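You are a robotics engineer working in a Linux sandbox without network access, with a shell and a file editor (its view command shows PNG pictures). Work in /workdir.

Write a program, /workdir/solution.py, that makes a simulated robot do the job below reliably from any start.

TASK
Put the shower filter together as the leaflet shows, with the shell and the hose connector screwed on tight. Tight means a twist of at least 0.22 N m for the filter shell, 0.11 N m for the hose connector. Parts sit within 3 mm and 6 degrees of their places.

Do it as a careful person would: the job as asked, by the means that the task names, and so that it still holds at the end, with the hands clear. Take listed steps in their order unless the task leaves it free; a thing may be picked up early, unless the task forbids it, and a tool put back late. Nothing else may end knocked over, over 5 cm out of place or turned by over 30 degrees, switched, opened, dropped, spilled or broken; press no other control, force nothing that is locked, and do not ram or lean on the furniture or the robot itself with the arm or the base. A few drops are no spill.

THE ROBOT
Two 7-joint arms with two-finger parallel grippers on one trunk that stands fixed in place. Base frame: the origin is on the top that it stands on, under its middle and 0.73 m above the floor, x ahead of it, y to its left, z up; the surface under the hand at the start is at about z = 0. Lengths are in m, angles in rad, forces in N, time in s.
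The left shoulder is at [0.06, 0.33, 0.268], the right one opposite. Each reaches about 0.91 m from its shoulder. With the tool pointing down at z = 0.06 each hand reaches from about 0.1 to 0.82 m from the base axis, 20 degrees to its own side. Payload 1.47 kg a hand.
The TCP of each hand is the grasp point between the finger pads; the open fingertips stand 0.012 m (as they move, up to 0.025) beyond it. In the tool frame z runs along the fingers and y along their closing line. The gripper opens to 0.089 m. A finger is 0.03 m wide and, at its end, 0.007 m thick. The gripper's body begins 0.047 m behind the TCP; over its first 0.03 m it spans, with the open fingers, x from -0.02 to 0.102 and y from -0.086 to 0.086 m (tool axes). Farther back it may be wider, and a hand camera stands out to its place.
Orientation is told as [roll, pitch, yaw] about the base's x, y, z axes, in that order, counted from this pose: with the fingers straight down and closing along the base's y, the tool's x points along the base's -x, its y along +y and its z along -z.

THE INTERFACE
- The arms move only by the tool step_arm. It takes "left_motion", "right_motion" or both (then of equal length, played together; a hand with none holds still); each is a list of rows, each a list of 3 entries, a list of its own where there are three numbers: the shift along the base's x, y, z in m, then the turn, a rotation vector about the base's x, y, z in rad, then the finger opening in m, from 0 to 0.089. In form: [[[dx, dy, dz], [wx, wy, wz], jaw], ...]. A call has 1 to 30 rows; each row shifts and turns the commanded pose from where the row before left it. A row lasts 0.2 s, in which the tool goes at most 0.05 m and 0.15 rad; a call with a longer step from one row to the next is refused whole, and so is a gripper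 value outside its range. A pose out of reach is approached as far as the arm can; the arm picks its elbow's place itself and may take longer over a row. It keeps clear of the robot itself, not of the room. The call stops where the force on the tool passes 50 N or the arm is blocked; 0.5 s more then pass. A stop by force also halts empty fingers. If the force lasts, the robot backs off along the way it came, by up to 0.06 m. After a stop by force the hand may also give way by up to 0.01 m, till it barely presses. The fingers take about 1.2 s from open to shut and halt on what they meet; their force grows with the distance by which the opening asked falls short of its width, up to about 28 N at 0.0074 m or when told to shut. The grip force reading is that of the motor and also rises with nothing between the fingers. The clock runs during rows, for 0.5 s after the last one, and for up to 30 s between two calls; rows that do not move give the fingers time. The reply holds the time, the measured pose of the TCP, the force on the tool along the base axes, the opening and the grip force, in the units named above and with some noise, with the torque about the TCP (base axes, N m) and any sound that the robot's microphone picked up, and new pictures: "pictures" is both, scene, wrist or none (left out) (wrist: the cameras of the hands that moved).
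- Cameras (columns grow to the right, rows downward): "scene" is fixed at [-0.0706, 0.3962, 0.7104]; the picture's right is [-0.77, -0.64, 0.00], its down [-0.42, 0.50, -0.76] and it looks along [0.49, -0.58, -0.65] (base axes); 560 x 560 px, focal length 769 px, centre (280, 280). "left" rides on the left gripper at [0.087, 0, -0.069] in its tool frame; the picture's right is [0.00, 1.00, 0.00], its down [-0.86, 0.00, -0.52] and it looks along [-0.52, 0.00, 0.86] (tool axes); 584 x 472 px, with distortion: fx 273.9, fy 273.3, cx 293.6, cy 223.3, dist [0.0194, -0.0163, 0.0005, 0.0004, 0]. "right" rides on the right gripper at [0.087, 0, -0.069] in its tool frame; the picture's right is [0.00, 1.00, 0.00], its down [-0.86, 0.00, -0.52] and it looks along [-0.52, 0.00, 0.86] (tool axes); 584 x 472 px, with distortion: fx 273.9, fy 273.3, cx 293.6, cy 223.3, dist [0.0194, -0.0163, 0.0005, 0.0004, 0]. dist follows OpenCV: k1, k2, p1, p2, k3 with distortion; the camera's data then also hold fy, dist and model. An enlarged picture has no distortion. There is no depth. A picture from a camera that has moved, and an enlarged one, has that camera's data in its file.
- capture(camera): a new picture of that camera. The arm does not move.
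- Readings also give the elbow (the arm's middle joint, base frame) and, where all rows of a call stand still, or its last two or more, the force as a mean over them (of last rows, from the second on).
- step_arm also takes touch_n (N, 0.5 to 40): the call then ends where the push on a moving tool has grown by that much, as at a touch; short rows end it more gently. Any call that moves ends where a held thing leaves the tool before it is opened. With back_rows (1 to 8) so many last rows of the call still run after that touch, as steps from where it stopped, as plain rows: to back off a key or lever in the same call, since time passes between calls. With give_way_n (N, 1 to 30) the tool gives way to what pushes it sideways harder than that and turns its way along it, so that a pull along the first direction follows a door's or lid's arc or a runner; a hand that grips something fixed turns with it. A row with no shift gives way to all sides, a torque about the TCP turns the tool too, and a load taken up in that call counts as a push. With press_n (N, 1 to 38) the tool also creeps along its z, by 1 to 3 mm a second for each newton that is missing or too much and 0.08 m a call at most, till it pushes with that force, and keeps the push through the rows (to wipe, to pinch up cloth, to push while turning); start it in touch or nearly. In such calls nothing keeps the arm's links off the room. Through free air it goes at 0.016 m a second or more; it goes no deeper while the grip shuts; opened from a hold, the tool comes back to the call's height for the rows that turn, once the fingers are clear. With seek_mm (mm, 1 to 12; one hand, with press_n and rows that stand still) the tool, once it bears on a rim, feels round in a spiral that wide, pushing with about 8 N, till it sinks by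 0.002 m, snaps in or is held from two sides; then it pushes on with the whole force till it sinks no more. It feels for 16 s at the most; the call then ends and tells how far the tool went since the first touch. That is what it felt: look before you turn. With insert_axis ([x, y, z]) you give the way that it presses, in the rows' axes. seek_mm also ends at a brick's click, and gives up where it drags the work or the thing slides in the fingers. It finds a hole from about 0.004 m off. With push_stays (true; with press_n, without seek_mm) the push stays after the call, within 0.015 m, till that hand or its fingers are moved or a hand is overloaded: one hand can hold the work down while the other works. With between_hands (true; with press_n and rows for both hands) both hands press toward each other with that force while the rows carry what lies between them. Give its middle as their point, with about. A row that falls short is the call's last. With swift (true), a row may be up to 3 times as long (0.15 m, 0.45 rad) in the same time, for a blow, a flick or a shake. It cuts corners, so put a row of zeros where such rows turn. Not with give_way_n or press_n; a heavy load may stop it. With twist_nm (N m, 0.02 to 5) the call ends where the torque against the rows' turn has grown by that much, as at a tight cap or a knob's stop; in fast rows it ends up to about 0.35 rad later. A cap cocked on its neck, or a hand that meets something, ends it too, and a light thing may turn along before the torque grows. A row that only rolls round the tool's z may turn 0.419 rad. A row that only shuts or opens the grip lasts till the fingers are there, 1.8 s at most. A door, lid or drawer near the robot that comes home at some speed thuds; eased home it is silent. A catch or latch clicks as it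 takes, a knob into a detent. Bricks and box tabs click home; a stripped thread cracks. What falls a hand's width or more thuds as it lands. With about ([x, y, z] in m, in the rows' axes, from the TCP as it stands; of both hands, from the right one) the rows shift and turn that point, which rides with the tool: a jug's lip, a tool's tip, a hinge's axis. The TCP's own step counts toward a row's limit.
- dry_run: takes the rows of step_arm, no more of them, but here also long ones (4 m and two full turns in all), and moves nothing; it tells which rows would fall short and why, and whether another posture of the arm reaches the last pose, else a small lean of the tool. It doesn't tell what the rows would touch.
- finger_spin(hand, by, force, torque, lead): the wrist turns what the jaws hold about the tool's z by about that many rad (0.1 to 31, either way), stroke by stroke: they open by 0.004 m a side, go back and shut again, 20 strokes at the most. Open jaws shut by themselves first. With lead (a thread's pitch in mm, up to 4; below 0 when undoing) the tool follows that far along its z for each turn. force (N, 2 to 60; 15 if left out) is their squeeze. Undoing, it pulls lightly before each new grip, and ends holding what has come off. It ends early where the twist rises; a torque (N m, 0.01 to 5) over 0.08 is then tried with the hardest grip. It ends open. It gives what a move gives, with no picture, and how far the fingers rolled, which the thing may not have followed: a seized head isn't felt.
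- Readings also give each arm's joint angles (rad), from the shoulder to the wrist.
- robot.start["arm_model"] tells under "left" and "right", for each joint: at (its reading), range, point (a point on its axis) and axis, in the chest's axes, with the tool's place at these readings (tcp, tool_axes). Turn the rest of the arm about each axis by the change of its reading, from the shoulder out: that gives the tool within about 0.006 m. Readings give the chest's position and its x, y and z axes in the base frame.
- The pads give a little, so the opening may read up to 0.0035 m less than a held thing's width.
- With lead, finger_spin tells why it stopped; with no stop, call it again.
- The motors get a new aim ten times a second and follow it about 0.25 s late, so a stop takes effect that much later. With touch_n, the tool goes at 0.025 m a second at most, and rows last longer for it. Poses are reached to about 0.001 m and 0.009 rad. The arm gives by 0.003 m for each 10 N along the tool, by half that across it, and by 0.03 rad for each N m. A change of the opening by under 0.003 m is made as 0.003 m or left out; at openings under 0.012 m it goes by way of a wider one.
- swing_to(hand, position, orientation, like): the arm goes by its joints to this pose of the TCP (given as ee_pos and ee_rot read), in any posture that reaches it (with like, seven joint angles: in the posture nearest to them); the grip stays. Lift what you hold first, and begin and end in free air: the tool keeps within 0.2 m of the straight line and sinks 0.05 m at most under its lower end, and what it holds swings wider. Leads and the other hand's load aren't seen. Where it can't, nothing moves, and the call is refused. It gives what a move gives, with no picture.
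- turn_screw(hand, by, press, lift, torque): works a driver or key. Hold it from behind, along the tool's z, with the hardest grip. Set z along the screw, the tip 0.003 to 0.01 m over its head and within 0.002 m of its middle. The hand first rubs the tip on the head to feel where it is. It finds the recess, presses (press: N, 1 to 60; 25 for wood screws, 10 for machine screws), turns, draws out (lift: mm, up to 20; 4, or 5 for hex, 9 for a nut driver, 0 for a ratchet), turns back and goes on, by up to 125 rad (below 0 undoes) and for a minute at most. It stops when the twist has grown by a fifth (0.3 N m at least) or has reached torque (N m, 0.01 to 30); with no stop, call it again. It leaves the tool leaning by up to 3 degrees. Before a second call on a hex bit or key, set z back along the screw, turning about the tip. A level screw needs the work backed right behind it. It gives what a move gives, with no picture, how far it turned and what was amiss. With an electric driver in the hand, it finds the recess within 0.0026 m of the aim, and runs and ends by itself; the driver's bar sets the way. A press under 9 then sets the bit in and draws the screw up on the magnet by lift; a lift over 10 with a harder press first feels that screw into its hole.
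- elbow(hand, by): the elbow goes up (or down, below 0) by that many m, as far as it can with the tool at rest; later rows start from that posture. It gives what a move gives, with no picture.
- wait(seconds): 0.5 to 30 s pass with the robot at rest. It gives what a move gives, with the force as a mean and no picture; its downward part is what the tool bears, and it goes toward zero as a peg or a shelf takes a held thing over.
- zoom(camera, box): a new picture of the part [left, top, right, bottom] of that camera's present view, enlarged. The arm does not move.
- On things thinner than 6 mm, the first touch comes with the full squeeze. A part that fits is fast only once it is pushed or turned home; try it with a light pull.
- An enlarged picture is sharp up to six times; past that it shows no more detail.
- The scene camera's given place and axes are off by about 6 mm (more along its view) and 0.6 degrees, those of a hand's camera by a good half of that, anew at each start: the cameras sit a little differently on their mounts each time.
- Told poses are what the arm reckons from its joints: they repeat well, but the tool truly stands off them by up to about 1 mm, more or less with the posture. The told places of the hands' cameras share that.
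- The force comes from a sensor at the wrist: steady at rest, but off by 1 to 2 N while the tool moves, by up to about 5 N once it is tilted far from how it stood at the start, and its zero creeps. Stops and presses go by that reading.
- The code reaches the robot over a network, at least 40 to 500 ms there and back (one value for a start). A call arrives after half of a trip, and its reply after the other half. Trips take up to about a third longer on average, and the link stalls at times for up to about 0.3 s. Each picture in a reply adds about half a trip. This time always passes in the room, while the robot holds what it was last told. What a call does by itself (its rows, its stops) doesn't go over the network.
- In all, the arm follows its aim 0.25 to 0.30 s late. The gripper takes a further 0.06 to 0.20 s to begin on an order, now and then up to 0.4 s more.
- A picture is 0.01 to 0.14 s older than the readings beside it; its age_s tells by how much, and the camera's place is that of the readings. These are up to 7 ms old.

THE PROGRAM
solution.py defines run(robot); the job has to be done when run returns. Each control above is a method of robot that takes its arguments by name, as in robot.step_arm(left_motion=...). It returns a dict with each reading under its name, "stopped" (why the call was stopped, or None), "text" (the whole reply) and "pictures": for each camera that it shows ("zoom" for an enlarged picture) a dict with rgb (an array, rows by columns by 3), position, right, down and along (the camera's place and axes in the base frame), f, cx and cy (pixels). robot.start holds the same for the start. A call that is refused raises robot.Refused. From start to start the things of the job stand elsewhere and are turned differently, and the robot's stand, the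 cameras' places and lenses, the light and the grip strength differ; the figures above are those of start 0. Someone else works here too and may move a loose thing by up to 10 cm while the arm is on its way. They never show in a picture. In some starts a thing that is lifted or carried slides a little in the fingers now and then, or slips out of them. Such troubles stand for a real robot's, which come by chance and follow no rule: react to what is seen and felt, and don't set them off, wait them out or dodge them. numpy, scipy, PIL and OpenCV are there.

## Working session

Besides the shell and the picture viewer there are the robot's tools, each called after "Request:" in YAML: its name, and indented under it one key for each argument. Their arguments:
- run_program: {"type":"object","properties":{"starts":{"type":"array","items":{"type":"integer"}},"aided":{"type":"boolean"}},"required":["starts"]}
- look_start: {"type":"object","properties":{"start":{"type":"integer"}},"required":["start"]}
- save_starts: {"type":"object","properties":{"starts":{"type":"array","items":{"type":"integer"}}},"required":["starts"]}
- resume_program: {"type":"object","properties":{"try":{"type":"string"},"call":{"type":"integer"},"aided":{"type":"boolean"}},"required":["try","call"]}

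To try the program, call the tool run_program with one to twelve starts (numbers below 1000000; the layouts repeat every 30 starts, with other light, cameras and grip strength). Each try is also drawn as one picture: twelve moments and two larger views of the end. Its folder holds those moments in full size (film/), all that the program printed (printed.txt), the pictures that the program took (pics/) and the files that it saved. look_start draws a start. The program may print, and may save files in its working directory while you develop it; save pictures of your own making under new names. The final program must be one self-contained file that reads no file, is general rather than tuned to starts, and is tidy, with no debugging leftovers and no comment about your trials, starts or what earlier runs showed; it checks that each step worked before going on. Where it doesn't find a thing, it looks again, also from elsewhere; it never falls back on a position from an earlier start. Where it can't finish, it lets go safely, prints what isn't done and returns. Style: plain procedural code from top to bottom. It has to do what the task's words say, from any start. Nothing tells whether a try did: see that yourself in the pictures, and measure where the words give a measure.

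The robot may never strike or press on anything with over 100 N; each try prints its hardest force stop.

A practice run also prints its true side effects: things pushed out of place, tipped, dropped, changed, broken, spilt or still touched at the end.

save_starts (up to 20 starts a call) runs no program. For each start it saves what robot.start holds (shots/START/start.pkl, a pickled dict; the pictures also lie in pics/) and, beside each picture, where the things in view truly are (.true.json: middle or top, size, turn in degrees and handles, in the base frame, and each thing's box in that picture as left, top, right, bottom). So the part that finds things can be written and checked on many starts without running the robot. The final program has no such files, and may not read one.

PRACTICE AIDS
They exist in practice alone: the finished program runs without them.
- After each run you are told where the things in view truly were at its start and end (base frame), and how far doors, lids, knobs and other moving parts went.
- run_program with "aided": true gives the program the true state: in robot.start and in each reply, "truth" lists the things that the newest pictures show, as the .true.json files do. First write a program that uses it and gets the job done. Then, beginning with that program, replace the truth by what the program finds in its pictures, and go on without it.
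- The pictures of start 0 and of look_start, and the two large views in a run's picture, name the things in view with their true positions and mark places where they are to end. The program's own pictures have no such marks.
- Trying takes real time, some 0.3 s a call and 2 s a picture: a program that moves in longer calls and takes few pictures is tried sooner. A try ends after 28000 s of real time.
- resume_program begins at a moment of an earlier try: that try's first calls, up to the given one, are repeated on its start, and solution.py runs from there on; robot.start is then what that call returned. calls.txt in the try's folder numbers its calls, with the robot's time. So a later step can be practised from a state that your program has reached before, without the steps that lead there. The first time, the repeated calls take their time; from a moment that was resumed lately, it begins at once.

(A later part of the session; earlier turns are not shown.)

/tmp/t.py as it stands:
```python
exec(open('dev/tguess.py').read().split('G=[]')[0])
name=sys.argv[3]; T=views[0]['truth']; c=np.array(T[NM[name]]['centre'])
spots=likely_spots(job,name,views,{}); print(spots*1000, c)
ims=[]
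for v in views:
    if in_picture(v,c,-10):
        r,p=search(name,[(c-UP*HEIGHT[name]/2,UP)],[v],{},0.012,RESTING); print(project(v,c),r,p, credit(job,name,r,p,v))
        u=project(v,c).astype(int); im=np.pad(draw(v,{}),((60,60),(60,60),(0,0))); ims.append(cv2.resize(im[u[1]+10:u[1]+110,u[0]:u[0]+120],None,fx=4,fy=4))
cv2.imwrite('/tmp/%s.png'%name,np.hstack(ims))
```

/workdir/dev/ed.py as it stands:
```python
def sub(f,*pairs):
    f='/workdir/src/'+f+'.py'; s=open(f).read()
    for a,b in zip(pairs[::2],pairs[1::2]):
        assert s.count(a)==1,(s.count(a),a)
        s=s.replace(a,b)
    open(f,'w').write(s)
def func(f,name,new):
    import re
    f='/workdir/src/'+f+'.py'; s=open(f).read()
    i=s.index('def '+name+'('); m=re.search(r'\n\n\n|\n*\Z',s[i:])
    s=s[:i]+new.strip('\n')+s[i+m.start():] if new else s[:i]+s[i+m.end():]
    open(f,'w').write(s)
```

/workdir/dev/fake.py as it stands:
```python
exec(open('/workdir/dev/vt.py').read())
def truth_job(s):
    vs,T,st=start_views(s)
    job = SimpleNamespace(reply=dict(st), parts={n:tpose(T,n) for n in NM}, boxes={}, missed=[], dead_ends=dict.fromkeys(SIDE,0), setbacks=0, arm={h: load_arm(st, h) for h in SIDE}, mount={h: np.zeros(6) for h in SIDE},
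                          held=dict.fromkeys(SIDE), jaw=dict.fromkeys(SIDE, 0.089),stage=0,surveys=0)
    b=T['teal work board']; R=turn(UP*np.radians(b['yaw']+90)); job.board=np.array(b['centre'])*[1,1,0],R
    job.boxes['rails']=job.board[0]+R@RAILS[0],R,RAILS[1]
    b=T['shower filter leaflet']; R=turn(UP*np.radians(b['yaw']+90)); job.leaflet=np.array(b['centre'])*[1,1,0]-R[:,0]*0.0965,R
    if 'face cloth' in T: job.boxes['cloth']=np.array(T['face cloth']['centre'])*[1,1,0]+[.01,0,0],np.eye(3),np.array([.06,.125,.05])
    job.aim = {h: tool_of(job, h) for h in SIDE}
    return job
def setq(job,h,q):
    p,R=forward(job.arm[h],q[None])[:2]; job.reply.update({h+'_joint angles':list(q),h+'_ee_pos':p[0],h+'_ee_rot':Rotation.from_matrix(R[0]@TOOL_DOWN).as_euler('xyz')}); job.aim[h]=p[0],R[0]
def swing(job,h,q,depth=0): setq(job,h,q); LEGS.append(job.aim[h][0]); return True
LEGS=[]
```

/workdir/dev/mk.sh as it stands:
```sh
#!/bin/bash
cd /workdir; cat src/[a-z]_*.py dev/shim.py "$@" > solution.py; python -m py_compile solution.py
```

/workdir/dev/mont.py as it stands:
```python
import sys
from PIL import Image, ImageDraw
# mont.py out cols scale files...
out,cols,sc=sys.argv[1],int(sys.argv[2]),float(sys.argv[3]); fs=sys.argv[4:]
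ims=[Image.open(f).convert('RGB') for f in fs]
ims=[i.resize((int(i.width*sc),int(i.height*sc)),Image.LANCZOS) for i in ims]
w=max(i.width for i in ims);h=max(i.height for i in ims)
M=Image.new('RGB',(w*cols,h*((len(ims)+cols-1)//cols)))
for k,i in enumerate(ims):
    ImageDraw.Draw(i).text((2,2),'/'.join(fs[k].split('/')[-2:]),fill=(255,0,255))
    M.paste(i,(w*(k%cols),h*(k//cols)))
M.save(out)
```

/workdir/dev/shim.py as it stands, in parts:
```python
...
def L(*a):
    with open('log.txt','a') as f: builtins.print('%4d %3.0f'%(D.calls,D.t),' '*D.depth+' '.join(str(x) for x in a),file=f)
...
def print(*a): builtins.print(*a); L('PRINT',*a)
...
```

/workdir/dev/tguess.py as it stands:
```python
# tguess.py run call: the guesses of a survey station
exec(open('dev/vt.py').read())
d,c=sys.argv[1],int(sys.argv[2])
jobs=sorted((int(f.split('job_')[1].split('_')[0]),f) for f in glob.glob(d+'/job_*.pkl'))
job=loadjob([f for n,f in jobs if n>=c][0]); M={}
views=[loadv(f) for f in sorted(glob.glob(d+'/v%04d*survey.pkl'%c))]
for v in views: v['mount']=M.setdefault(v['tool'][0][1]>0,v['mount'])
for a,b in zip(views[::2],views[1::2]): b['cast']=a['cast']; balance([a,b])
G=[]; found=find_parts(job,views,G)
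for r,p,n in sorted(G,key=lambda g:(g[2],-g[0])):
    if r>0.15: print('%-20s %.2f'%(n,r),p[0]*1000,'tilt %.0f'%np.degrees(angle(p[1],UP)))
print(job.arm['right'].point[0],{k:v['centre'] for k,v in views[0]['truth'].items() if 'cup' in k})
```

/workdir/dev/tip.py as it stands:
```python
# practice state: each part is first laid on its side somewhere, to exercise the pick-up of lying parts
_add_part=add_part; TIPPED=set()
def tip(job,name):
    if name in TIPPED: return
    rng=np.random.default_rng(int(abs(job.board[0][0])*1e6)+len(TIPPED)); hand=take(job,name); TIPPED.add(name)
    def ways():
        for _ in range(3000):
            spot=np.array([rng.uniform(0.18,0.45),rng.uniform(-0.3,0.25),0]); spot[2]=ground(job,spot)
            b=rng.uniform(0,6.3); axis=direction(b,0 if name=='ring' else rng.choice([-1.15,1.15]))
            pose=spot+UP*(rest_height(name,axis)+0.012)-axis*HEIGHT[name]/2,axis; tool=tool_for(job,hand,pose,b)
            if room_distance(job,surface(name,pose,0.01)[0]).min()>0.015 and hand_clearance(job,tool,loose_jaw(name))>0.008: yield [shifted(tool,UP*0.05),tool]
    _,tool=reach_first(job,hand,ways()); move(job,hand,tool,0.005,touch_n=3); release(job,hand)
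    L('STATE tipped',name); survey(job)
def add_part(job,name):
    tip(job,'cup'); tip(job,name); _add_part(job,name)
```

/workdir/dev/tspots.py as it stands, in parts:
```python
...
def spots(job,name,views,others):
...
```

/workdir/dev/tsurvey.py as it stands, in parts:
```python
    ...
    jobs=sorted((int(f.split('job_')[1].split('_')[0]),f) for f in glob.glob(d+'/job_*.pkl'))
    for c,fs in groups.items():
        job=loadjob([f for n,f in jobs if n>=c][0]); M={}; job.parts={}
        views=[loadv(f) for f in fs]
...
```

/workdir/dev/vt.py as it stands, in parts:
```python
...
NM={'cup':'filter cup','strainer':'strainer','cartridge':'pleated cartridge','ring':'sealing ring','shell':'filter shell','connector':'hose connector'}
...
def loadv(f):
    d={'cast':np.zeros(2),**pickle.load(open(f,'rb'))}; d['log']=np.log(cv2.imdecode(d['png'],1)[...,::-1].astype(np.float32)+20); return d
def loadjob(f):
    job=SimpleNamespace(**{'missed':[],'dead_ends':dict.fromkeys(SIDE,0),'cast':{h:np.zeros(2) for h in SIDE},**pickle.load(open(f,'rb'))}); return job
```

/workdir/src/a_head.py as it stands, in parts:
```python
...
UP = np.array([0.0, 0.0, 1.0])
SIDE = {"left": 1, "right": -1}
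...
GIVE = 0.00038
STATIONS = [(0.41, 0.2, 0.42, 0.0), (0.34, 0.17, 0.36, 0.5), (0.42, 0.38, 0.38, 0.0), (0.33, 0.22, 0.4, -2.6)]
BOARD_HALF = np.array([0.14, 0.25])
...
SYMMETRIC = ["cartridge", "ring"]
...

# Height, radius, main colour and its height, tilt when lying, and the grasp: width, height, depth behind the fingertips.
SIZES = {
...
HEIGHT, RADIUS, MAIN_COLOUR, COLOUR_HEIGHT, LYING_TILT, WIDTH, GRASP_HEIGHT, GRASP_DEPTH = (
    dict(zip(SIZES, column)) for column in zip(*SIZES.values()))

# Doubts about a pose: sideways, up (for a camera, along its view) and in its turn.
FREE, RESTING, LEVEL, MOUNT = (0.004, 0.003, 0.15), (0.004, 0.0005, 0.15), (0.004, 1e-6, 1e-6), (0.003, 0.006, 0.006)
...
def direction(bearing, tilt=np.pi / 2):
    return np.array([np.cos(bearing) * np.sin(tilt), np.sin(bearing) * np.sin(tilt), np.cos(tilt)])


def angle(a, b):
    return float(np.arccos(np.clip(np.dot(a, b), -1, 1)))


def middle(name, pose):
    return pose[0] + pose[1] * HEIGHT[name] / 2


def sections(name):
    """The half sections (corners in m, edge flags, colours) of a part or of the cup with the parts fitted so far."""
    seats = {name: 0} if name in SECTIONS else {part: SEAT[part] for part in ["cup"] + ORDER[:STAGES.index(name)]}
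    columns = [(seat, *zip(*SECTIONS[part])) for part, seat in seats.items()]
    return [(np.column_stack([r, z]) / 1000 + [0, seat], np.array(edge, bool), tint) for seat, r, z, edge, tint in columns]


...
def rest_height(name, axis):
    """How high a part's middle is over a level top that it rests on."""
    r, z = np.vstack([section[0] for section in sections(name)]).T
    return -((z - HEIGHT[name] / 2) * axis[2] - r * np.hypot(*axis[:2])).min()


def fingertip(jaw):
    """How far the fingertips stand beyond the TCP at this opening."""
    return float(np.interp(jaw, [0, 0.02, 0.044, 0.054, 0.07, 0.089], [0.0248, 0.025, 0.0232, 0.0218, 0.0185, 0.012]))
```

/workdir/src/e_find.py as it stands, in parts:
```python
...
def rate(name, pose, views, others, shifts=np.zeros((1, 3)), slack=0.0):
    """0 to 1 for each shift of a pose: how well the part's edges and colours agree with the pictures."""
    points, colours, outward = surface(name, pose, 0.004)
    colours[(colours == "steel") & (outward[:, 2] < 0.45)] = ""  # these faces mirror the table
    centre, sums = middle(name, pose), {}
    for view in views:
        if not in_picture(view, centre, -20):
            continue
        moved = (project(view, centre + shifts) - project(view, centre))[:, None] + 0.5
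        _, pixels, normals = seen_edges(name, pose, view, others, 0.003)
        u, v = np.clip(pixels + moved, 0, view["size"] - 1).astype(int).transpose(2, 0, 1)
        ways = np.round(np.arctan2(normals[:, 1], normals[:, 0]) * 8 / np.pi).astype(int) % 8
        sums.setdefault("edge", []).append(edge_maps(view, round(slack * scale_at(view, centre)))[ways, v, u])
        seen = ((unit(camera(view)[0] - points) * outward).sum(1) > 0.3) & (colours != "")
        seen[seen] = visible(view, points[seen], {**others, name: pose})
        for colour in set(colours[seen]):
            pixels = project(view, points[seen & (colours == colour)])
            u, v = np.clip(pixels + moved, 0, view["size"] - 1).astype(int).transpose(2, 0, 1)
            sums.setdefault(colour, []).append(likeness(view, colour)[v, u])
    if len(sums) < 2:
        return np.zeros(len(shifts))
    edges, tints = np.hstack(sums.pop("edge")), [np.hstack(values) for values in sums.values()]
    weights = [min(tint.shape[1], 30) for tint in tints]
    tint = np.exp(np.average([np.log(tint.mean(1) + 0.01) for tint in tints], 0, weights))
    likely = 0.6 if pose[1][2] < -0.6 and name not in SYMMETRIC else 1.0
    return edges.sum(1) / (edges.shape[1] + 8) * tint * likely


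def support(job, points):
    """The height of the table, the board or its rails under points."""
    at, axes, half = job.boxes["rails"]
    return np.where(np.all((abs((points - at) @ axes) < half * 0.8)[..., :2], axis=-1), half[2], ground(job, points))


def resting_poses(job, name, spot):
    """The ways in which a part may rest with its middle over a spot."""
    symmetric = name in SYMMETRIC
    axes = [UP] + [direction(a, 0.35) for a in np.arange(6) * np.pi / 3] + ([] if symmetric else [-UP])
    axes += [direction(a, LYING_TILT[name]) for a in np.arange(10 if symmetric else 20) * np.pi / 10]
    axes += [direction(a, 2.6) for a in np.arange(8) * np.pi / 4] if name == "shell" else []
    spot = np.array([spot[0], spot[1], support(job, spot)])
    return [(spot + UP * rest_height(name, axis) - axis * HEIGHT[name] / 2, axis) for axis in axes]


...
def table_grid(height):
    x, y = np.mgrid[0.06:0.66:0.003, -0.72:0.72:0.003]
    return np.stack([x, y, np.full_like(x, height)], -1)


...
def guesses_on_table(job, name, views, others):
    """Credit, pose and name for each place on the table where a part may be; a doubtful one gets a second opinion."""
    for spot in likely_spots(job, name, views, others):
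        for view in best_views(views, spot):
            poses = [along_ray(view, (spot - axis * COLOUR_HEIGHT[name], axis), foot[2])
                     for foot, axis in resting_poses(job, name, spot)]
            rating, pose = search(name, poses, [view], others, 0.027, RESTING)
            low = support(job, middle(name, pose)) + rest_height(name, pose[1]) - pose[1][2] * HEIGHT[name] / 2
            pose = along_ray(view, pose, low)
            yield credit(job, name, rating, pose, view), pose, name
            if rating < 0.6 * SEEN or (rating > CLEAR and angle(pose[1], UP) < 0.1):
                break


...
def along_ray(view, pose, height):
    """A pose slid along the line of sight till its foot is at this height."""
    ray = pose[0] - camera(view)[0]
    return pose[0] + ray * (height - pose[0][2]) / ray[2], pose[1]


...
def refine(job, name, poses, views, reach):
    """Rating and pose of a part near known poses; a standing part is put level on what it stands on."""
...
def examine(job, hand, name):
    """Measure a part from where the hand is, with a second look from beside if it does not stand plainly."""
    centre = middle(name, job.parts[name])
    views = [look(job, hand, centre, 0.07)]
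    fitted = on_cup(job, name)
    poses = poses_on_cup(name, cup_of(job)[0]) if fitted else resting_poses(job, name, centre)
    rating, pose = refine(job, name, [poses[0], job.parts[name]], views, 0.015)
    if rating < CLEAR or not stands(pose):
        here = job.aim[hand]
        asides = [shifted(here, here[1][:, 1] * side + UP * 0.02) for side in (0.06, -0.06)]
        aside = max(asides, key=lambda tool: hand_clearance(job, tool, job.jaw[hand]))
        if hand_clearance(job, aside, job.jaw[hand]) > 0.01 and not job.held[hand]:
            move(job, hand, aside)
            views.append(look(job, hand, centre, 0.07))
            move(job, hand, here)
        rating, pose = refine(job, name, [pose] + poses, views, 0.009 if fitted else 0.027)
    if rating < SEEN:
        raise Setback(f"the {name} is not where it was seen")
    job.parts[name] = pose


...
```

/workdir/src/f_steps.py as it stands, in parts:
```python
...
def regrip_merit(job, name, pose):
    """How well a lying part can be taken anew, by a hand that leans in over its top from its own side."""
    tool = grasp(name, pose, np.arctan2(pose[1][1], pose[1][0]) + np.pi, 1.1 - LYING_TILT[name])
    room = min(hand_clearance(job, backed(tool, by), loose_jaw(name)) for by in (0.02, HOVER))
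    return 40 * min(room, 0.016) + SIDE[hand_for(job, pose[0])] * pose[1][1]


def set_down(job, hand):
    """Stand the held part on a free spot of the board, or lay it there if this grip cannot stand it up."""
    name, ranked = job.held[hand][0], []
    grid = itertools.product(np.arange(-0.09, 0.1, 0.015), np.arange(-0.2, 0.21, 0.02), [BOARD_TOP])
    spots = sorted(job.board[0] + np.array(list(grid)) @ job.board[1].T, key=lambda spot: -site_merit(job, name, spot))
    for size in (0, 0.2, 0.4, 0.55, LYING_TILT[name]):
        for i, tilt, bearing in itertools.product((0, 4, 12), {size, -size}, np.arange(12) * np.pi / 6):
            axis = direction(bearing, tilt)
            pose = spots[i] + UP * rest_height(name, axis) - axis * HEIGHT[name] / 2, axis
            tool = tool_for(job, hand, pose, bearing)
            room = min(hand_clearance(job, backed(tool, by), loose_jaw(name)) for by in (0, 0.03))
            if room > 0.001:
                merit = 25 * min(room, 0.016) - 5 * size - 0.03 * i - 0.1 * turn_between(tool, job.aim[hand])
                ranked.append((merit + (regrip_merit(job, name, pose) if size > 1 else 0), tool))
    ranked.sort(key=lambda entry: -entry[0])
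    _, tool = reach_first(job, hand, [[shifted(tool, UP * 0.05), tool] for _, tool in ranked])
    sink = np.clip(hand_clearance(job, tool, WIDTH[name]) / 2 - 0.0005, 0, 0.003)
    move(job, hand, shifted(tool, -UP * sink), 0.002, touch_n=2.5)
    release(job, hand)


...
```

View /tmp/a.png

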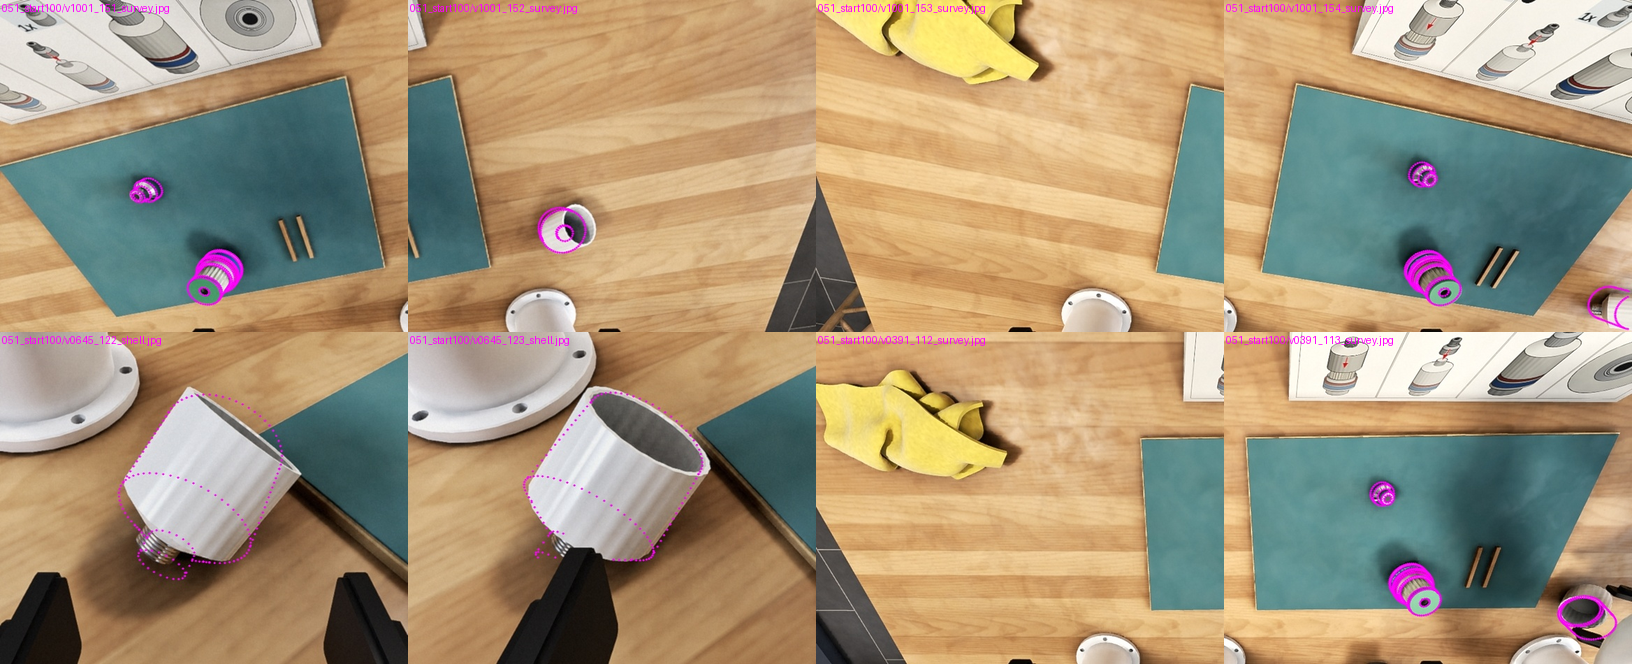

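```bash
cd /workdir && G="PRINT\|STATE\|set_down\|put_on\|HELD\|SEE [a-z]* 0... 2\|TOUCH" W=230 dev/ev 051_start102 25 790 | sed 's/\[[-0-9. ]*\] tilt/tilt/; s/ d\[.*//; s/stops so far.*//' | grep -v "touch=2.5\|touch=3\|touch=7\|touch=4.*ring" | cut -c1-150
```

```text
 34 67 HELD cup 0.68 tilt 0.2 err[0.2 -0.6 -0.8] t0
 42 83 STATE tipped cup
 57 125 PRINT Trying again: the fingers did not close on the strainer.
 79 171 HELD strainer 0.64 tilt 1.4 err[-0.6 0.6 0.2] t0
 81 174 PRINT Trying again: the right arm was stopped on its way (stopped: the held thing left the tool; the commanded pose is now the measured one).
 112 230 SEE cup 0.28 2 tilt 21.3 err[3.5 -3.9 2.2] t68
 115 239 PRINT Trying again: the fingers did not close on the cup.
 134 278 SEE cup 0.27 2 tilt 32.5 err[6.4 4.9 -0.3] t68
 137 286 PRINT Trying again: the fingers did not close on the cup.
 182 362 SEE cup 0.17 2 tilt 85.1 err[-6.9 -3.6 0.1] t68
 182 362 PRINT Trying again: the cup is not where it was seen.
 201 402 SEE cup 0.32 2 tilt 26.6 err[6.4 5.1 -0.1] t68
 204 410 PRINT Trying again: the fingers did not close on the cup.
 223 450 SEE cup 0.27 2 tilt 16.3 err[4.5 3.5 -0.6] t69
 229 462 HELD cup 0.09 tilt 11.2 err[0.8 1.0 -3.0] t69
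 229 462 PRINT Trying again: the cup is not in the hand as it should be.
 232 468 set_down left
 251 517 SEE cup 0.40 2 tilt 33.8 err[7.0 2.7 -2.5] t68
 257 528 HELD cup 0.32 tilt 54.7 err[0.4 -1.0 -1.3] t68
 257 528 set_down right
 271 554 HELD strainer 0.62 tilt 1.4 err[-0.6 0.2 -0.1] t0
 271 554 put_on right strainer
 273 557 HELD strainer 0.58 tilt 1.2 err[-0.6 -0.2 -0.4] t0
 284 574 SEE strainer 0.57 2 tilt 0.2 err[0.3 0.3 -0.1] t0
 288 582 .step_ r touch=4 [294.1 40.8 108.1] [-2.62] F[-0.2 0.1 -0.2] M[-0.05 -0.02 -0.01] w0.0 g23 stra[295 41 59] y13 t0 cup[294 41 38] y175 t0 row 
 299 600 HELD cartridge 0.61 tilt 0.6 err[-0.4 0.8 0.3] t0
 305 610 PRINT Trying again: the right arm was stopped on its way (stopped: the held thing left the tool; the commanded pose is now the measured one).
 324 648 SEE cartridge 0.44 2 tilt 89.2 err[0.2 0.4 -0.8] t90
 330 660 HELD cartridge 0.61 tilt 88.6 err[0.2 0.4 -0.1] t90
 330 660 set_down right
 331 663 PRINT Trying again: the right arm was stopped on its way (stopped: the held thing left the tool; the commanded pose is now the measured one).
 357 708 SEE cartridge 0.67 2 tilt 89.2 err[0.7 0.0 -1.4] t90
 367 721 HELD cartridge 0.49 tilt 87.8 err[-0.0 1.7 -0.5] t90
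 367 721 set_down right
 418 796 HELD cartridge 0.66 tilt 0.8 err[-0.3 -0.4 -1.1] t180
 418 796 put_on left cartridge
 420 798 HELD cartridge 0.68 tilt 1.0 err[0.1 0.1 -1.1] t180
 434 840 SEE cartridge 0.64 2 tilt 0.7 err[-0.3 0.4 -1.2] t180
 438 847 .step_ r touch=4 [298.3 46.0 124.8] [2.54] F[-0.1 -0.4 0.0] M[0.02 0.02 0.00] w19.7 g0 cart[299 46 71] y-41 t180 cup[298 46 38] y175 t0 row 7
 452 867 HELD ring 0.72 tilt 1.6 err[-1.2 1.5 -1.7] t0
 457 880 STATE tipped ring
 477 923 HELD ring 0.71 tilt 0.7 err[-1.3 0.6 -1.7] t1
 477 923 put_on right ring
 482 928 HELD ring 0.76 tilt 0.8 err[-1.3 0.5 -2.2] t1
 494 944 SEE ring 0.83 2 tilt 18.1 err[0.6 -0.3 -0.3] t17
 509 970 SEE ring 0.85 2 tilt 16.9 err[-0.3 0.6 -0.4] t9
 529 1011 SEE ring 0.86 2 tilt 0.8 err[-0.8 -0.4 0.2] t0
 538 1026 HELD shell 0.69 tilt 0.4 err[-0.8 0.4 0.2] t0
 545 1042 STATE tipped shell
 560 1080 SEE shell 0.27 2 tilt 92.5 err[2.9 1.4 1.7] t133
 565 1090 HELD shell 0.27 tilt 93.4 err[2.7 2.7 4.5] t133
 565 1090 set_down right
 568 1096 PRINT Trying again: the right arm was stopped on its way (stopped: the held thing left the tool; the commanded pose is now the measured one)
 587 1136 SEE shell 0.25 2 tilt 20.0 err[9.9 -12.3 13.4] t133
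 589 1142 .step_ r touch=4 [402.4 -275.8 68.0] [0.09 -0.34 2.96] F[0.1 -0.3 0.1] M[0.05 0.00 -0.03] w72.8 g0 shel[386 -265 40] y-57 t133 cup[298 47 38
 589 1142 PRINT Trying again: the fingers met something on their way to the shell.
 608 1181 SEE shell 0.25 2 tilt 17.6 err[9.3 -12.8 12.8] t133
 610 1187 .step_ r touch=4 [400.9 -276.6 68.1] [-0.00 -0.31 3.06] F[0.1 0.1 -0.2] M[0.01 0.02 -0.01] w72.8 g0 shel[387 -264 40] y-60 t133 cup[298 47 3
 610 1187 PRINT Trying again: the fingers met something on their way to the shell.
 629 1224 SEE shell 0.24 2 tilt 92.2 err[2.0 5.7 2.9] t133
 629 1224 PRINT Trying again: the shell is not where it was seen.
 660 1284 SEE shell 0.30 2 tilt 0.0 err[-2.0 -1.2 4.5] t133
 662 1290 .step_ r touch=4 [384.5 -265.3 64.2] [-0.00] F[0.3 0.1 -0.8] M[-0.03 0.05 -0.01] w73.9 g3 shel[388 -259 43] y-61 t133 cup[298 47 38] y174 t0
 662 1290 PRINT Trying again: the fingers met something on their way to the shell.
 698 1376 PRINT Trying again: the shell is not to be seen.
 733 1473 SEE shell 0.71 2 tilt 89.7 err[-0.0 0.2 -0.2] t90
 742 1492 HELD shell 0.53 tilt 91.0 err[0.9 1.0 -0.9] t90
 742 1492 set_down right
 758 1520 SEE shell 0.57 2 tilt 0.0 err[0.4 -0.3 -0.5] t0
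 766 1535 HELD shell 0.68 tilt 0.1 err[1.0 0.6 -0.7] t0
 766 1535 put_on right shell
 769 1539 HELD shell 0.65 tilt 0.2 err[0.8 -0.0 -1.0] t0
 781 1574 SEE shell 0.84 2 tilt 0.1 err[0.3 0.2 -0.9] t0
```

```bash
cd /workdir && cat > /tmp/e1.py <<'EOF'
exec(open('dev/ed.py').read())
import re
s=open('src/a_head.py').read()
a=s.index('# Height, radius, main'); b=s.index('# Doubts about')
s=s[:a]+'''# Height, radius, main colour and its height, and the grasp: width, height, depth behind the fingertips.
SIZES = {
    "cup": (0.056, 0.03, "white", 0.036, 0.059, 0.034, 0.011),
    "strainer": (0.05, 0.023, "blue", 0.015, 0.012, 0.042, 0.008),
    "cartridge": (0.058, 0.0225, "green", 0.05, 0.044, 0.042, 0.011),
    "ring": (0.006, 0.03, "red", 0.003, 0.035, 0.0026, 0.0),
    "shell": (0.069, 0.03, "white", 0.036, 0.059, 0.036, 0.012),
    "connector": (0.035, 0.015, "steel", 0.017, 0.03, 0.01, 0.007),
    "cup with strainer": (0.074, 0.03, "white", 0.036, 0.059, 0.034, 0.011),
    "cup with cartridge": (0.09, 0.03, "green", 0.087, 0.059, 0.036, 0.008),
    "cup with ring": (0.09, 0.03, "green", 0.087, 0.059, 0.036, 0.008),
    "cup with shell": (0.115, 0.03, "white", 0.075, 0.059, 0.08, 0.012),
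    "cup with connector": (0.1375, 0.03, "white", 0.075, 0.059, 0.089, 0.009),
}
HEIGHT, RADIUS, MAIN_COLOUR, COLOUR_HEIGHT, WIDTH, GRASP_HEIGHT, GRASP_DEPTH = (
    dict(zip(SIZES, column)) for column in zip(*SIZES.values()))

'''+s[b:]
open('src/a_head.py','w').write(s)
sub('a_head','''def fingertip(jaw):''','''def lying_tilts(name):
    """The tilts at which a part can lie, one for each long side of its outline's hull; the longest comes first."""
    hull = cv2.convexHull(np.float32(np.vstack([section[0] for section in sections(name)])))[:, 0]
    sides = sorted(np.roll(hull, -1, 0) - hull, key=lambda side: -np.linalg.norm(side))
    return [float(np.arctan2(dz, dr)) for dr, dz in sides if dz > 0.018]


def fingertip(jaw):''')
func('e_find','resting_poses','''
def at_rest(job, name, spot, axis):
    """The pose of a part that rests with its middle over a spot."""
    return np.array([*spot[:2], support(job, spot) + rest_height(name, axis)]) - axis * HEIGHT[name] / 2, axis


def resting_poses(job, name, spot):
    """The ways in which a part may rest over a spot: upright, leaning, upside down or lying."""
    symmetric = name in SYMMETRIC
    axes = [UP] + [direction(a, 0.35) for a in np.arange(6) * np.pi / 3] + ([] if symmetric else [-UP])
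    axes += [direction(a, tilt) for tilt in lying_tilts(name) for a in np.arange(10 if symmetric else 20) * np.pi / 10]
    return [at_rest(job, name, spot, axis) for axis in axes]
''')
sub('e_find','''            low = support(job, middle(name, pose)) + rest_height(name, pose[1]) - pose[1][2] * HEIGHT[name] / 2
            pose = along_ray(view, pose, low)
''','''            pose = along_ray(view, pose, at_rest(job, name, middle(name, pose), pose[1])[0][2])
''','''    rating, pose = refine(job, name, [poses[0], job.parts[name]], views, 0.015)
''','''    known = job.parts[name] if fitted else at_rest(job, name, centre, job.parts[name][1])
    rating, pose = refine(job, name, [poses[0], known], views, 0.015)
''')
sub('f_steps','1.1 - LYING_TILT[name]','1.1 - angle(pose[1], UP)','for size in (0, 0.2, 0.4, 0.55, LYING_TILT[name]):','for size in [0, 0.2, 0.4, 0.55] + lying_tilts(name)[:1]:',
'''            axis = direction(bearing, tilt)
            pose = spots[i] + UP * rest_height(name, axis) - axis * HEIGHT[name] / 2, axis
''','''            pose = at_rest(job, name, spots[i], direction(bearing, tilt))
''')
EOF
python /tmp/e1.py; cat > dev/texam.py <<'EOF'
# texam.py k n runs: redo two-view examinations of parts that do not stand
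exec(open('dev/vt.py').read())
import os
i=0
for d in sys.argv[3:]:
    g={}
    for f in sorted(glob.glob(d+'/v*.pkl')):
        b=os.path.basename(f)[:-4].split('_')
        if b[2] not in('survey','held'): g.setdefault((int(b[0][1:]),' '.join(b[2:])),[]).append(f)
    jobs=sorted((int(f.split('job_')[1].split('_')[0]),f) for f in glob.glob(d+'/job_*.pkl')); job=loadjob(jobs[-1][1])
    for (c,n),fs in g.items():
        if len(fs)!=2: continue
        T=pickle.load(open(fs[1],'rb'))['truth'][NM[n.split()[0]]]
        if T['tilt']<30: continue
        i+=1
        if i%int(sys.argv[2])!=int(sys.argv[1]): continue
        views=[loadv(f) for f in fs]; job.parts=dict(views[0]['others']); job.held=dict.fromkeys(SIDE)
        r,p=refine(job,n,resting_poses(job,n,np.array(T['centre'])+[0.006,-0.004,0]),views,0.027)
        print(d[5:],c,n,'%.2f'%r,'t%.0f/%d'%(np.degrees(angle(p[1],UP)),T['tilt']),(middle(n.split()[0],p)-T['centre'])*1000,flush=True)
EOF
python -c "
exec(open('dev/vt.py').read())
for n in SIZES: print(n,np.degrees(lying_tilts(n)))"; (python dev/texam.py 0 2 runs/051* >/tmp/o1 & python dev/texam.py 1 2 runs/051* > /tmp/o2; wait); sort -k3,3 -k1,1 -k2,2n /tmp/o1 /tmp/o2
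```

```text
cup [67.66 90.  ]
strainer [112.15]
cartridge [90.]
ring []
shell [ 90.   132.77]
connector [107.37]
cup with strainer [67.66 90.  ]
cup with cartridge [98.63 67.66 90.  ]
cup with ring [99.8  90.   67.66]
cup with shell [ 90.   132.77  67.66]
cup with connector [ 90.   116.24  67.66]
051_start100 234 cartridge 0.52 t90/88 [ 0.23 -0.31 -1.5 ]
051_start102 324 cartridge 0.44 t89/90 [ 0.23  0.45 -0.72]
051_start102 357 cartridge 0.67 t89/90 [ 0.66  0.05 -1.32]
051_start102 434 cartridge 0.23 t18/180 [ -2.5    0.75 -23.66]
051_start103 223 cartridge 0.53 t89/90 [-1.33  0.17  0.48]
051_start103 253 cartridge 0.65 t90/90 [-1.41  0.49  0.35]
051_start103 566 connector 0.40 t108/109 [-0.13 -0.85 -0.5 ]
051_start103 600 connector 0.41 t108/109 [-0.17  0.04  0.99]
051_start103 617 connector 0.47 t107/109 [-1.54  0.16  0.36]
051_start103 636 connector 0.37 t109/109 [-0.99 -0.26 -0.15]
051_start103 696 connector 0.43 t111/109 [-0.17  1.08  0.24]
051_start103 803 connector 0.34 t108/109 [-2.14  0.18 -0.56]
051_start103 817 connector 0.35 t108/109 [-0.02 -0.34  0.06]
051_start103 825 connector 0.47 t108/109 [ 0.11  1.07 -0.78]
051_start100 99 cup 0.73 t68/68 [-0.11  0.2   0.68]
051_start100 130 cup 0.74 t68/68 [ 0.17 -0.12  0.65]
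051_start100 152 cup 0.77 t66/68 [ 0.15 -0.01  0.49]
051_start100 1062 cup with ring 0.00 t0/90 [ 6. -4. -1.]
051_start101 147 cup 0.56 t66/68 [-0.61 -0.98  2.71]
051_start101 166 cup 0.64 t68/68 [-0.69 -0.17  1.25]
051_start101 185 cup 0.30 t65/68 [-1.34 -3.49 -0.31]
051_start101 204 cup 0.34 t69/68 [-0.03  0.7   0.17]
051_start101 235 cup 0.54 t68/68 [-0.43  0.03  1.05]
051_start101 266 cup 0.55 t68/68 [-0.08  0.58  0.88]
051_start101 285 cup 0.37 t69/68 [-0.18  1.07  0.77]
051_start101 304 cup 0.35 t69/68 [-0.1   0.97  0.44]
051_start101 323 cup 0.49 t68/68 [-0.2   0.36  0.3 ]
051_start101 359 cup 0.53 t68/68 [-0.44  0.48  1.37]
051_start101 378 cup 0.50 t68/68 [-0.06  0.63  1.03]
051_start101 409 cup 0.48 t68/68 [-0.3   0.43  0.21]
051_start101 428 cup 0.56 t68/68 [-0.2   0.45  1.52]
051_start101 447 cup 0.33 t69/68 [0.04 0.94 0.6 ]
051_start101 491 cup 0.47 t68/68 [-0.27  0.15 -0.23]
051_start101 510 cup 0.54 t68/68 [-0.13  0.24  1.  ]
051_start102 112 cup 0.64 t68/68 [-0.83  1.07  0.33]
051_start102 134 cup 0.68 t68/68 [-0.04  0.23  0.2 ]
051_start102 182 cup 0.55 t68/68 [-0.02  1.01  0.65]
051_start102 201 cup 0.69 t68/68 [-0.56  0.71  0.4 ]
051_start102 223 cup 0.68 t69/69 [-0.41  0.7  -0.37]
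051_start102 251 cup 0.75 t68/68 [ 0.34 -0.19  0.31]
051_start103 101 cup 0.61 t68/68 [-1.1   0.61  1.16]
051_start103 120 cup 0.62 t67/68 [-0.27 -1.71  2.56]
051_start103 143 cup 0.73 t68/68 [-0.74  0.11 -0.6 ]
051_start100 625 shell 0.25 t93/133 [0.82 0.76 0.66]
051_start100 645 shell 0.39 t133/133 [ 0.25 -0.77  0.24]
051_start100 664 shell 0.36 t133/133 [ 0.11 -0.14  0.33]
051_start100 683 shell 0.37 t133/133 [ 0.52 -0.97  0.38]
051_start100 988 shell 0.37 t133/133 [ 0.11 -1.25 -0.58]
051_start100 1008 shell 0.31 t134/133 [-0.02 -0.51 -0.29]
051_start100 1021 shell 0.41 t0/180 [ 0.34 -0.04 -0.5 ]
051_start100 1042 shell 0.47 t180/180 [ 0.79 -0.69 -1.32]
051_start102 560 shell 0.35 t133/133 [-0.14 -0.62  0.42]
051_start102 587 shell 0.27 t21/133 [  8.68 -10.01  12.05]
051_start102 608 shell 0.27 t19/133 [ 10.5  -13.39  13.41]
051_start102 629 shell 0.41 t133/133 [0.07 0.11 0.  ]
051_start102 660 shell 0.38 t133/133 [0.36 0.06 0.11]
051_start102 733 shell 0.71 t90/90 [-0.    0.19 -0.18]
051_start103 405 shell 0.34 t132/133 [0.6  0.78 1.08]
051_start103 424 shell 0.48 t133/133 [0.29 0.18 0.26]
```

```bash
cd /workdir && sed -i 's/likely = 0.6 if pose\[1\]\[2\] < -0.6/likely = 0.7 if pose[1][2] < -0.85/' src/e_find.py && cat dev/tfetch.py && sed -i 's/^    for c,fs in groups.items():/    for c,fs in list(groups.items())[:int(os.environ.get("N",99))]:/; s/for n,f in jobs if n>=c\]\[0\]/for n,f in jobs+[(9999,jobs[-1][1])] if n>=c][0]/' dev/tsurvey.py; (N=14 timeout 550 python dev/tsurvey.py runs/051_start100 runs/051_start101 >/tmp/o1 & timeout 550 python dev/tsurvey.py runs/051_start102 > /tmp/o2; wait); cat /tmp/o1 /tmp/o2 | sed 's/\[[-0-9. ]*\] \[[-0-9. ]*\]//'
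```

```text
# kinematic test of standing parts up
exec(open('/workdir/dev/fake.py').read())
def step(job,hand,shift=(0,0,0),spin=(0,0,0),rows=1,**o):
    tool=job.aim[hand][0]+shift,turn(spin)@job.aim[hand][1]
    q,miss=solve(job.arm[hand],joints_of(job,hand)[None],tool,12); setq(job,hand,q[0])
def grip(job,hand,jaw):
    job.jaw[hand]=jaw; job.reply[hand+'_gripper_width']=w=jaw if jaw else WIDTH[CUR]; return w
def check_hold(*a): pass
def examine_neighbours(*a): pass
def calibrate(*a): pass
def examine(job,hand,name):
    p=job.parts[name]; t=angle(p[1],UP); c=middle(name,p)
    ax=UP if t<0.62 else -UP if t>2.8 else direction(np.arctan2(p[1][1],p[1][0]),LYING_TILT[name])
    c[2]=ground(job,c)+rest_height(name,ax); job.parts[name]=c-ax*HEIGHT[name]/2,ax
_sd=set_down
def set_down(job,hand):
    n=job.held[hand][0]; l=angle(job.held[hand][1][1],-UP)*np.sign(job.held[hand][1][1][0]); _sd(job,hand); p=job.parts[n]
    H.append('%s%.2f>%.2f@%d'%(hand[0],l,angle(p[1],UP),np.degrees(np.arctan2(p[1][1],p[1][0]))))
for k in range(int(sys.argv[1]),int(sys.argv[2])):
    rng=np.random.default_rng(k); s=int(rng.integers(30)); job=truth_job(s); job.setbacks=0
    CUR=name=(sys.argv[3:] or ['connector','shell','cartridge','strainer','cup'])[k%(len(sys.argv[3:]) or 5)]
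    if name!='cup':
        job.stage=ORDER.index(name)
        for n in ['cup']+ORDER[:job.stage]: del job.parts[n]
        job.parts[STAGES[job.stage]]=np.array([0.285,0.0,0.01]),UP
        for n in ORDER[job.stage+1:]:
            if np.linalg.norm(job.parts[n][0]-cup_of(job)[0])<0.08: del job.parts[n]
    while 1:
        ax=direction(rng.uniform(0,6.28),LYING_TILT[name]) if rng.random()<0.8 or name in('strainer','cartridge') else -UP
        c=np.array([rng.uniform(0.15,0.5),rng.uniform(-0.35,0.3),0]); c[2]=ground(job,c)+rest_height(name,ax)
        if room_distance(job,surface(name,(c-ax*HEIGHT[name]/2,ax),0.005)[0],[name]).min()>0 and abs(board_margin(job,c))>0.025: break
    job.parts[name]=c-ax*HEIGHT[name]/2,ax; H=[]; t=time.time(); res='FAIL'
    for job.setbacks in (0,2):
        try:
            let_go(job); set_cup(job) if name=='cup' else fetch(job,name); res='ok'; break
        except Setback as e: H.append(str(e)[4:30])
    print(k,s,name,(c*1000).round(),'ax%d/%.1f'%(np.degrees(np.arctan2(ax[1],ax[0])),angle(ax,UP)),res,*H,'%.0fs'%(time.time()-t),flush=True)
051_start100 12 stage 0  20s 
051_start100 46 stage 0  22s 
051_start100 81 stage 0  22s 
051_start100 114 stage 0  21s 
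051_start100 145 stage 0  23s 
051_start100 224 stage 1  21s 
051_start100 317 stage 2  21s 
051_start100 391 stage 3 [-0.01  0.01] 19s 
051_start100 638 stage 3  27s 
051_start100 657 stage 3  26s 
051_start100 676 stage 3  23s 
051_start100 695 stage 3  24s shell r0.36 e17 t128/133
051_start100 1001 stage 3  23s 
051_start100 1079 stage 2  13s cup with cartridge MISSING; ring MISSING; shell r0.78 e9 t3/180; connector r0.66 rival 0.34 [ 104.09 -123.85   19.02]
051_start101 12 stage 0  18s 
051_start101 55 stage 0  19s 
051_start101 140 stage 0  19s 
051_start101 159 stage 0  18s 
051_start101 178 stage 0  18s 
051_start101 197 stage 0  18s 
051_start101 216 stage 0  18s 
051_start101 247 stage 0  18s 
051_start101 278 stage 0  17s 
051_start101 297 stage 0  18s 
051_start101 316 stage 0  18s 
051_start101 335 stage 0  21s 
051_start102 12 stage 0  19s 
051_start102 50 stage 0  22s 
051_start102 69 stage 0  22s 
051_start102 93 stage 0  23s 
051_start102 127 stage 0  20s 
051_start102 149 stage 0  19s 
051_start102 194 stage 0  21s 
051_start102 216 stage 0  21s 
051_start102 244 stage 0  21s 
051_start102 317 stage 1  22s 
051_start102 344 stage 1  21s 
051_start102 465 stage 2  16s 
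051_start102 553 stage 3  24s 
051_start102 580 stage 3  26s 
051_start102 601 stage 3  26s 
051_start102 622 stage 3  25s 
051_start102 641 stage 3  25s 
051_start102 674 stage 3  25s shell MISSING
051_start102 682 stage 3  22s shell MISSING
051_start102 690 stage 3  24s shell MISSING
051_start102 698 stage 3  16s cup with ring MISSING; shell MISSING; connector r0.70 rival 0.30 [ 561.08 -401.66   20.46]
051_start102 710 stage 3  21s shell MISSING; connector r0.62 rival 0.30 [ 541.65 -434.74   18.35]
051_start102 718 stage 3  20s shell MISSING
051_start102 726 stage 3  28s 
```

```bash
cd /workdir && python dev/mont.py /tmp/a.png 4 0.7 runs/051_start102/v0674*.jpg runs/051_start102/v0690*.jpg; sed -i 's/^name=sys.argv\[3\]/for a,b in zip(views[::2],views[1::2]): b["cast"]=a["cast"]\n&/' /tmp/t.py; python /tmp/t.py runs/051_start102 674 shell
```

```text
[[ 297.   51.   43.]
 [ 267. -318.   43.]
 [ 369.  -36.   43.]
 [ 288. -645.   43.]
 [ 363. -633.   43.]] [ 0.57 -0.39  0.03]Traceback (most recent call last):
  File "/tmp/t.py", line 10, in <module>
    cv2.imwrite('/tmp/%s.png'%name,np.hstack(ims))
                                   ~~~~~~~~~^^^^^
    return _nx.concatenate(arrs, 1, dtype=dtype, casting=casting)
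           ~~~~~~~~~~~~~~~^^^^^^^^^^^^^^^^^^^^^^^^^^^^^^^^^^^^^^^
ValueError: need at least one array to concatenate
```

View /tmp/a.png

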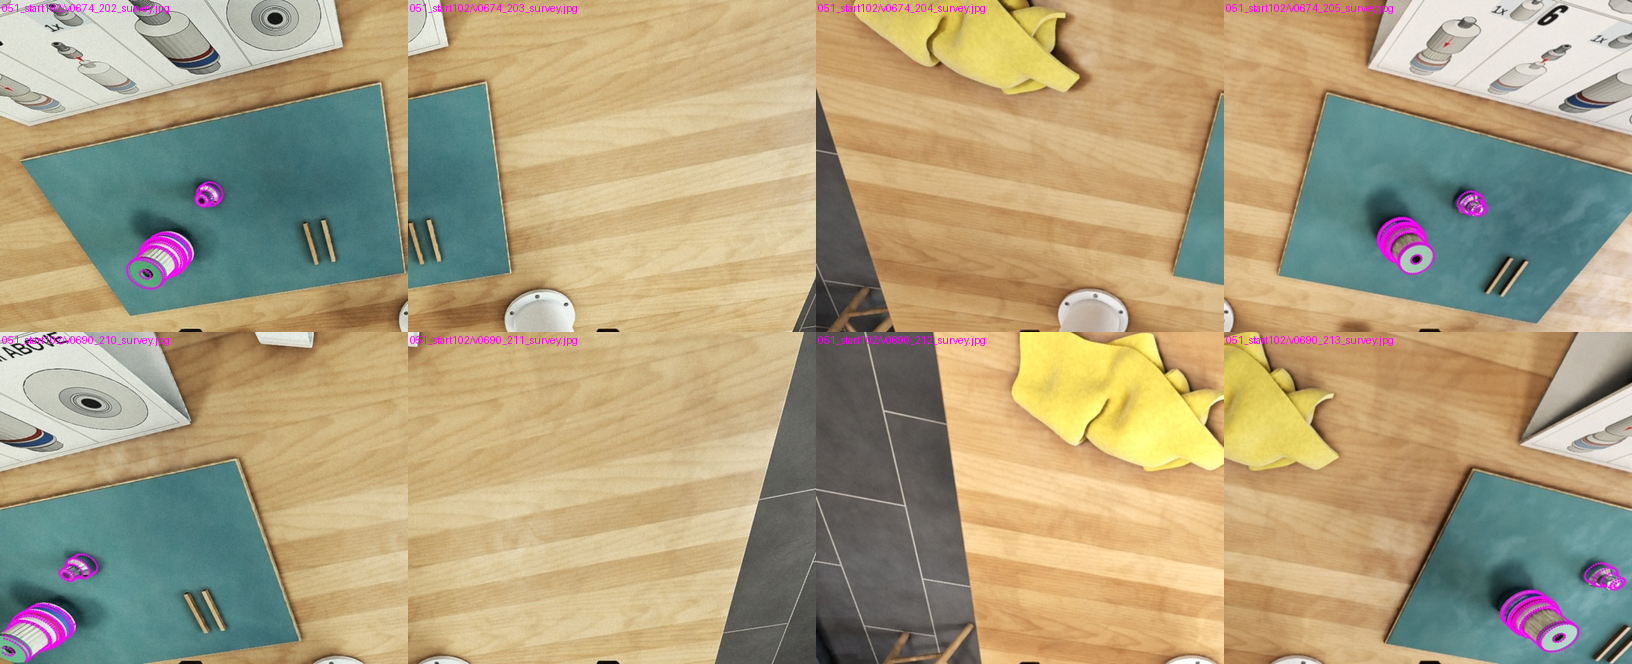

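```bash
cd /workdir && python - <<'EOF'
exec(open('dev/ed.py').read())
sub('a_head','(0.42, 0.38, 0.38, 0.0)','(0.56, 0.42, 0.36, 0.0)')
sub('e_find','0.06:0.66:0.003','0.06:0.7:0.003')
s=open('dev/tfetch.py').read()
s=s.replace("direction(np.arctan2(p[1][1],p[1][0]),LYING_TILT[name])","direction(np.arctan2(p[1][1],p[1][0]),min(lying_tilts(name),key=lambda x:abs(x-t)))").replace("LYING_TILT[name]) if rng.random()<0.8","rng.choice(lying_tilts(name))) if rng.random()<0.85")
s=s.replace("['connector','shell','cartridge','strainer','cup']","['connector','shell','cartridge','shell','cup']")
open('dev/tfetch.py','w').write(s)
EOF
(timeout 560 python dev/tfetch.py 0 40 shell cup shell >/tmp/o1 & timeout 560 python dev/tfetch.py 40 80 > /tmp/o2; wait); cat /tmp/o1 /tmp/o2 | grep -v " ok [lr][-0-9.>@]* [0-9]s"; cat /tmp/o1 /tmp/o2 | wc -l
```

```text
0 25 shell [362. 124.  44.] ax-180/3.1 ok r-1.95>1.57@-120 r-0.60>0.00@143 9s
1 14 cup [200. 267.  28.] ax-180/3.1 ok l-1.95>1.18@-119 r-0.30>0.00@-131 7s
3 24 shell [377. 103.  41.] ax-15/2.3 ok r-1.95>1.57@-119 r-0.60>0.00@147 2s
4 21 cup [317. -70.  38.] ax-180/3.1 ok r-2.10>1.18@0 r-0.60>0.00@179 12s
7 28 cup [ 247. -184.   40.] ax168/1.6 ok r-0.30>0.00@176 12s
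8 21 shell [287. -65.  44.] ax-180/3.1 ok r-1.95>1.57@-89 r-0.45>0.00@19 4s
9 12 shell [422. 115.  41.] ax-142/2.3 ok r-1.65>1.57@-60 r-0.45>0.00@60 2s
11 4 shell [ 368. -110.   44.] ax-180/3.1 ok r-1.95>1.57@-29 r-0.60>0.00@-103 4s
14 4 shell [376. 128.  41.] ax22/2.3 ok r-1.95>1.57@-29 r-0.60>0.00@-124 2s
17 22 shell [ 279. -210.   41.] ax-159/2.3 ok r-1.95>1.57@-89 r-0.45>0.00@-130 2s
19 17 cup [ 246. -311.   28.] ax-180/3.1 ok r-1.95>1.18@-90 r0.00>0.00@-47 5s
22 23 cup [448. 194.  28.] ax-180/3.1 ok l-1.95>1.18@-89 r-0.15>0.00@0 7s
32 26 shell [340.  41.  41.] ax165/2.3 ok r-2.10>1.57@-89 r-0.45>0.00@83 2s
33 26 shell [221. -15.  41.] ax-87/2.3 FAIL right hand finds no free w left hand finds no free wa 0s
34 1 cup [235.  73.  38.] ax-180/3.1 ok r-1.95>1.18@-89 r0.00>0.00@-24 6s
39 29 shell [ 362. -115.   41.] ax137/2.3 ok r-1.80>1.57@-179 r-0.60>0.00@128 2s
40 16 connector [ 316. -130.   28.] ax-180/3.1 ok r-1.95>1.87@-89 r-0.75>0.40@-150 4s
43 15 shell [ 416. -268.   31.] ax42/2.3 ok r-1.80>1.57@89 l-0.45>0.00@4 2s
44 20 cup [ 207. -130.   38.] ax-180/3.1 ok r-1.95>1.18@-89 r-0.15>0.00@0 6s
46 15 shell [368. 257.  41.] ax98/2.3 ok l-1.05>0.20@0 left arm has no free way t 8s
48 3 shell [356.  -7.  44.] ax-180/3.1 ok r-1.95>1.57@0 r-0.60>0.00@5 4s
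50 23 connector [344. -88.  23.] ax23/1.9 ok r-1.20>1.87@-90 r-0.75>0.40@-149 2s
51 11 shell [228. 161.  41.] ax91/2.3 ok r-1.95>1.57@-179 r-0.75>0.00@-157 3s
52 28 cartridge [152.   8.  22.] ax-173/1.6 ok r-1.65>1.57@-90 r-0.75>0.00@-57 2s
55 28 connector [ 226. -200.   28.] ax-180/3.1 ok r-1.95>1.87@-89 r-0.75>0.40@-89 4s
60 5 connector [350.  -9.  23.] ax-142/1.9 ok r-2.10>1.87@179 r-1.20>0.55@-179 2s
61 12 shell [398. -68.  40.] ax-118/1.6 FAIL right hand finds no free w left hand finds no free wa 0s
63 13 shell [219. -22.  44.] ax-180/3.1 ok r-2.40>1.57@-59 r-0.75>0.00@-112 8s
65 5 connector [230. 262.  23.] ax134/1.9 ok l-1.80>1.87@180 r-1.20>0.55@-179 3s
66 28 shell [368. -43.  41.] ax26/2.3 ok r-1.65>1.57@-59 r-0.60>0.00@-61 2s
78 21 shell [331. 194.  34.] ax-180/3.1 ok l-1.95>1.57@-89 r-0.45>0.00@12 5s
80
```

```bash
cd /workdir && cat >> dev/tip.py <<'EOF'
MOST_SETBACKS=30
def print(*a): L('PRINT',*a); (builtins.print(*a) if 'Trying' not in a[0] else None)
EOF
dev/mk.sh dev/tip.py
```

```text
(no output)
```

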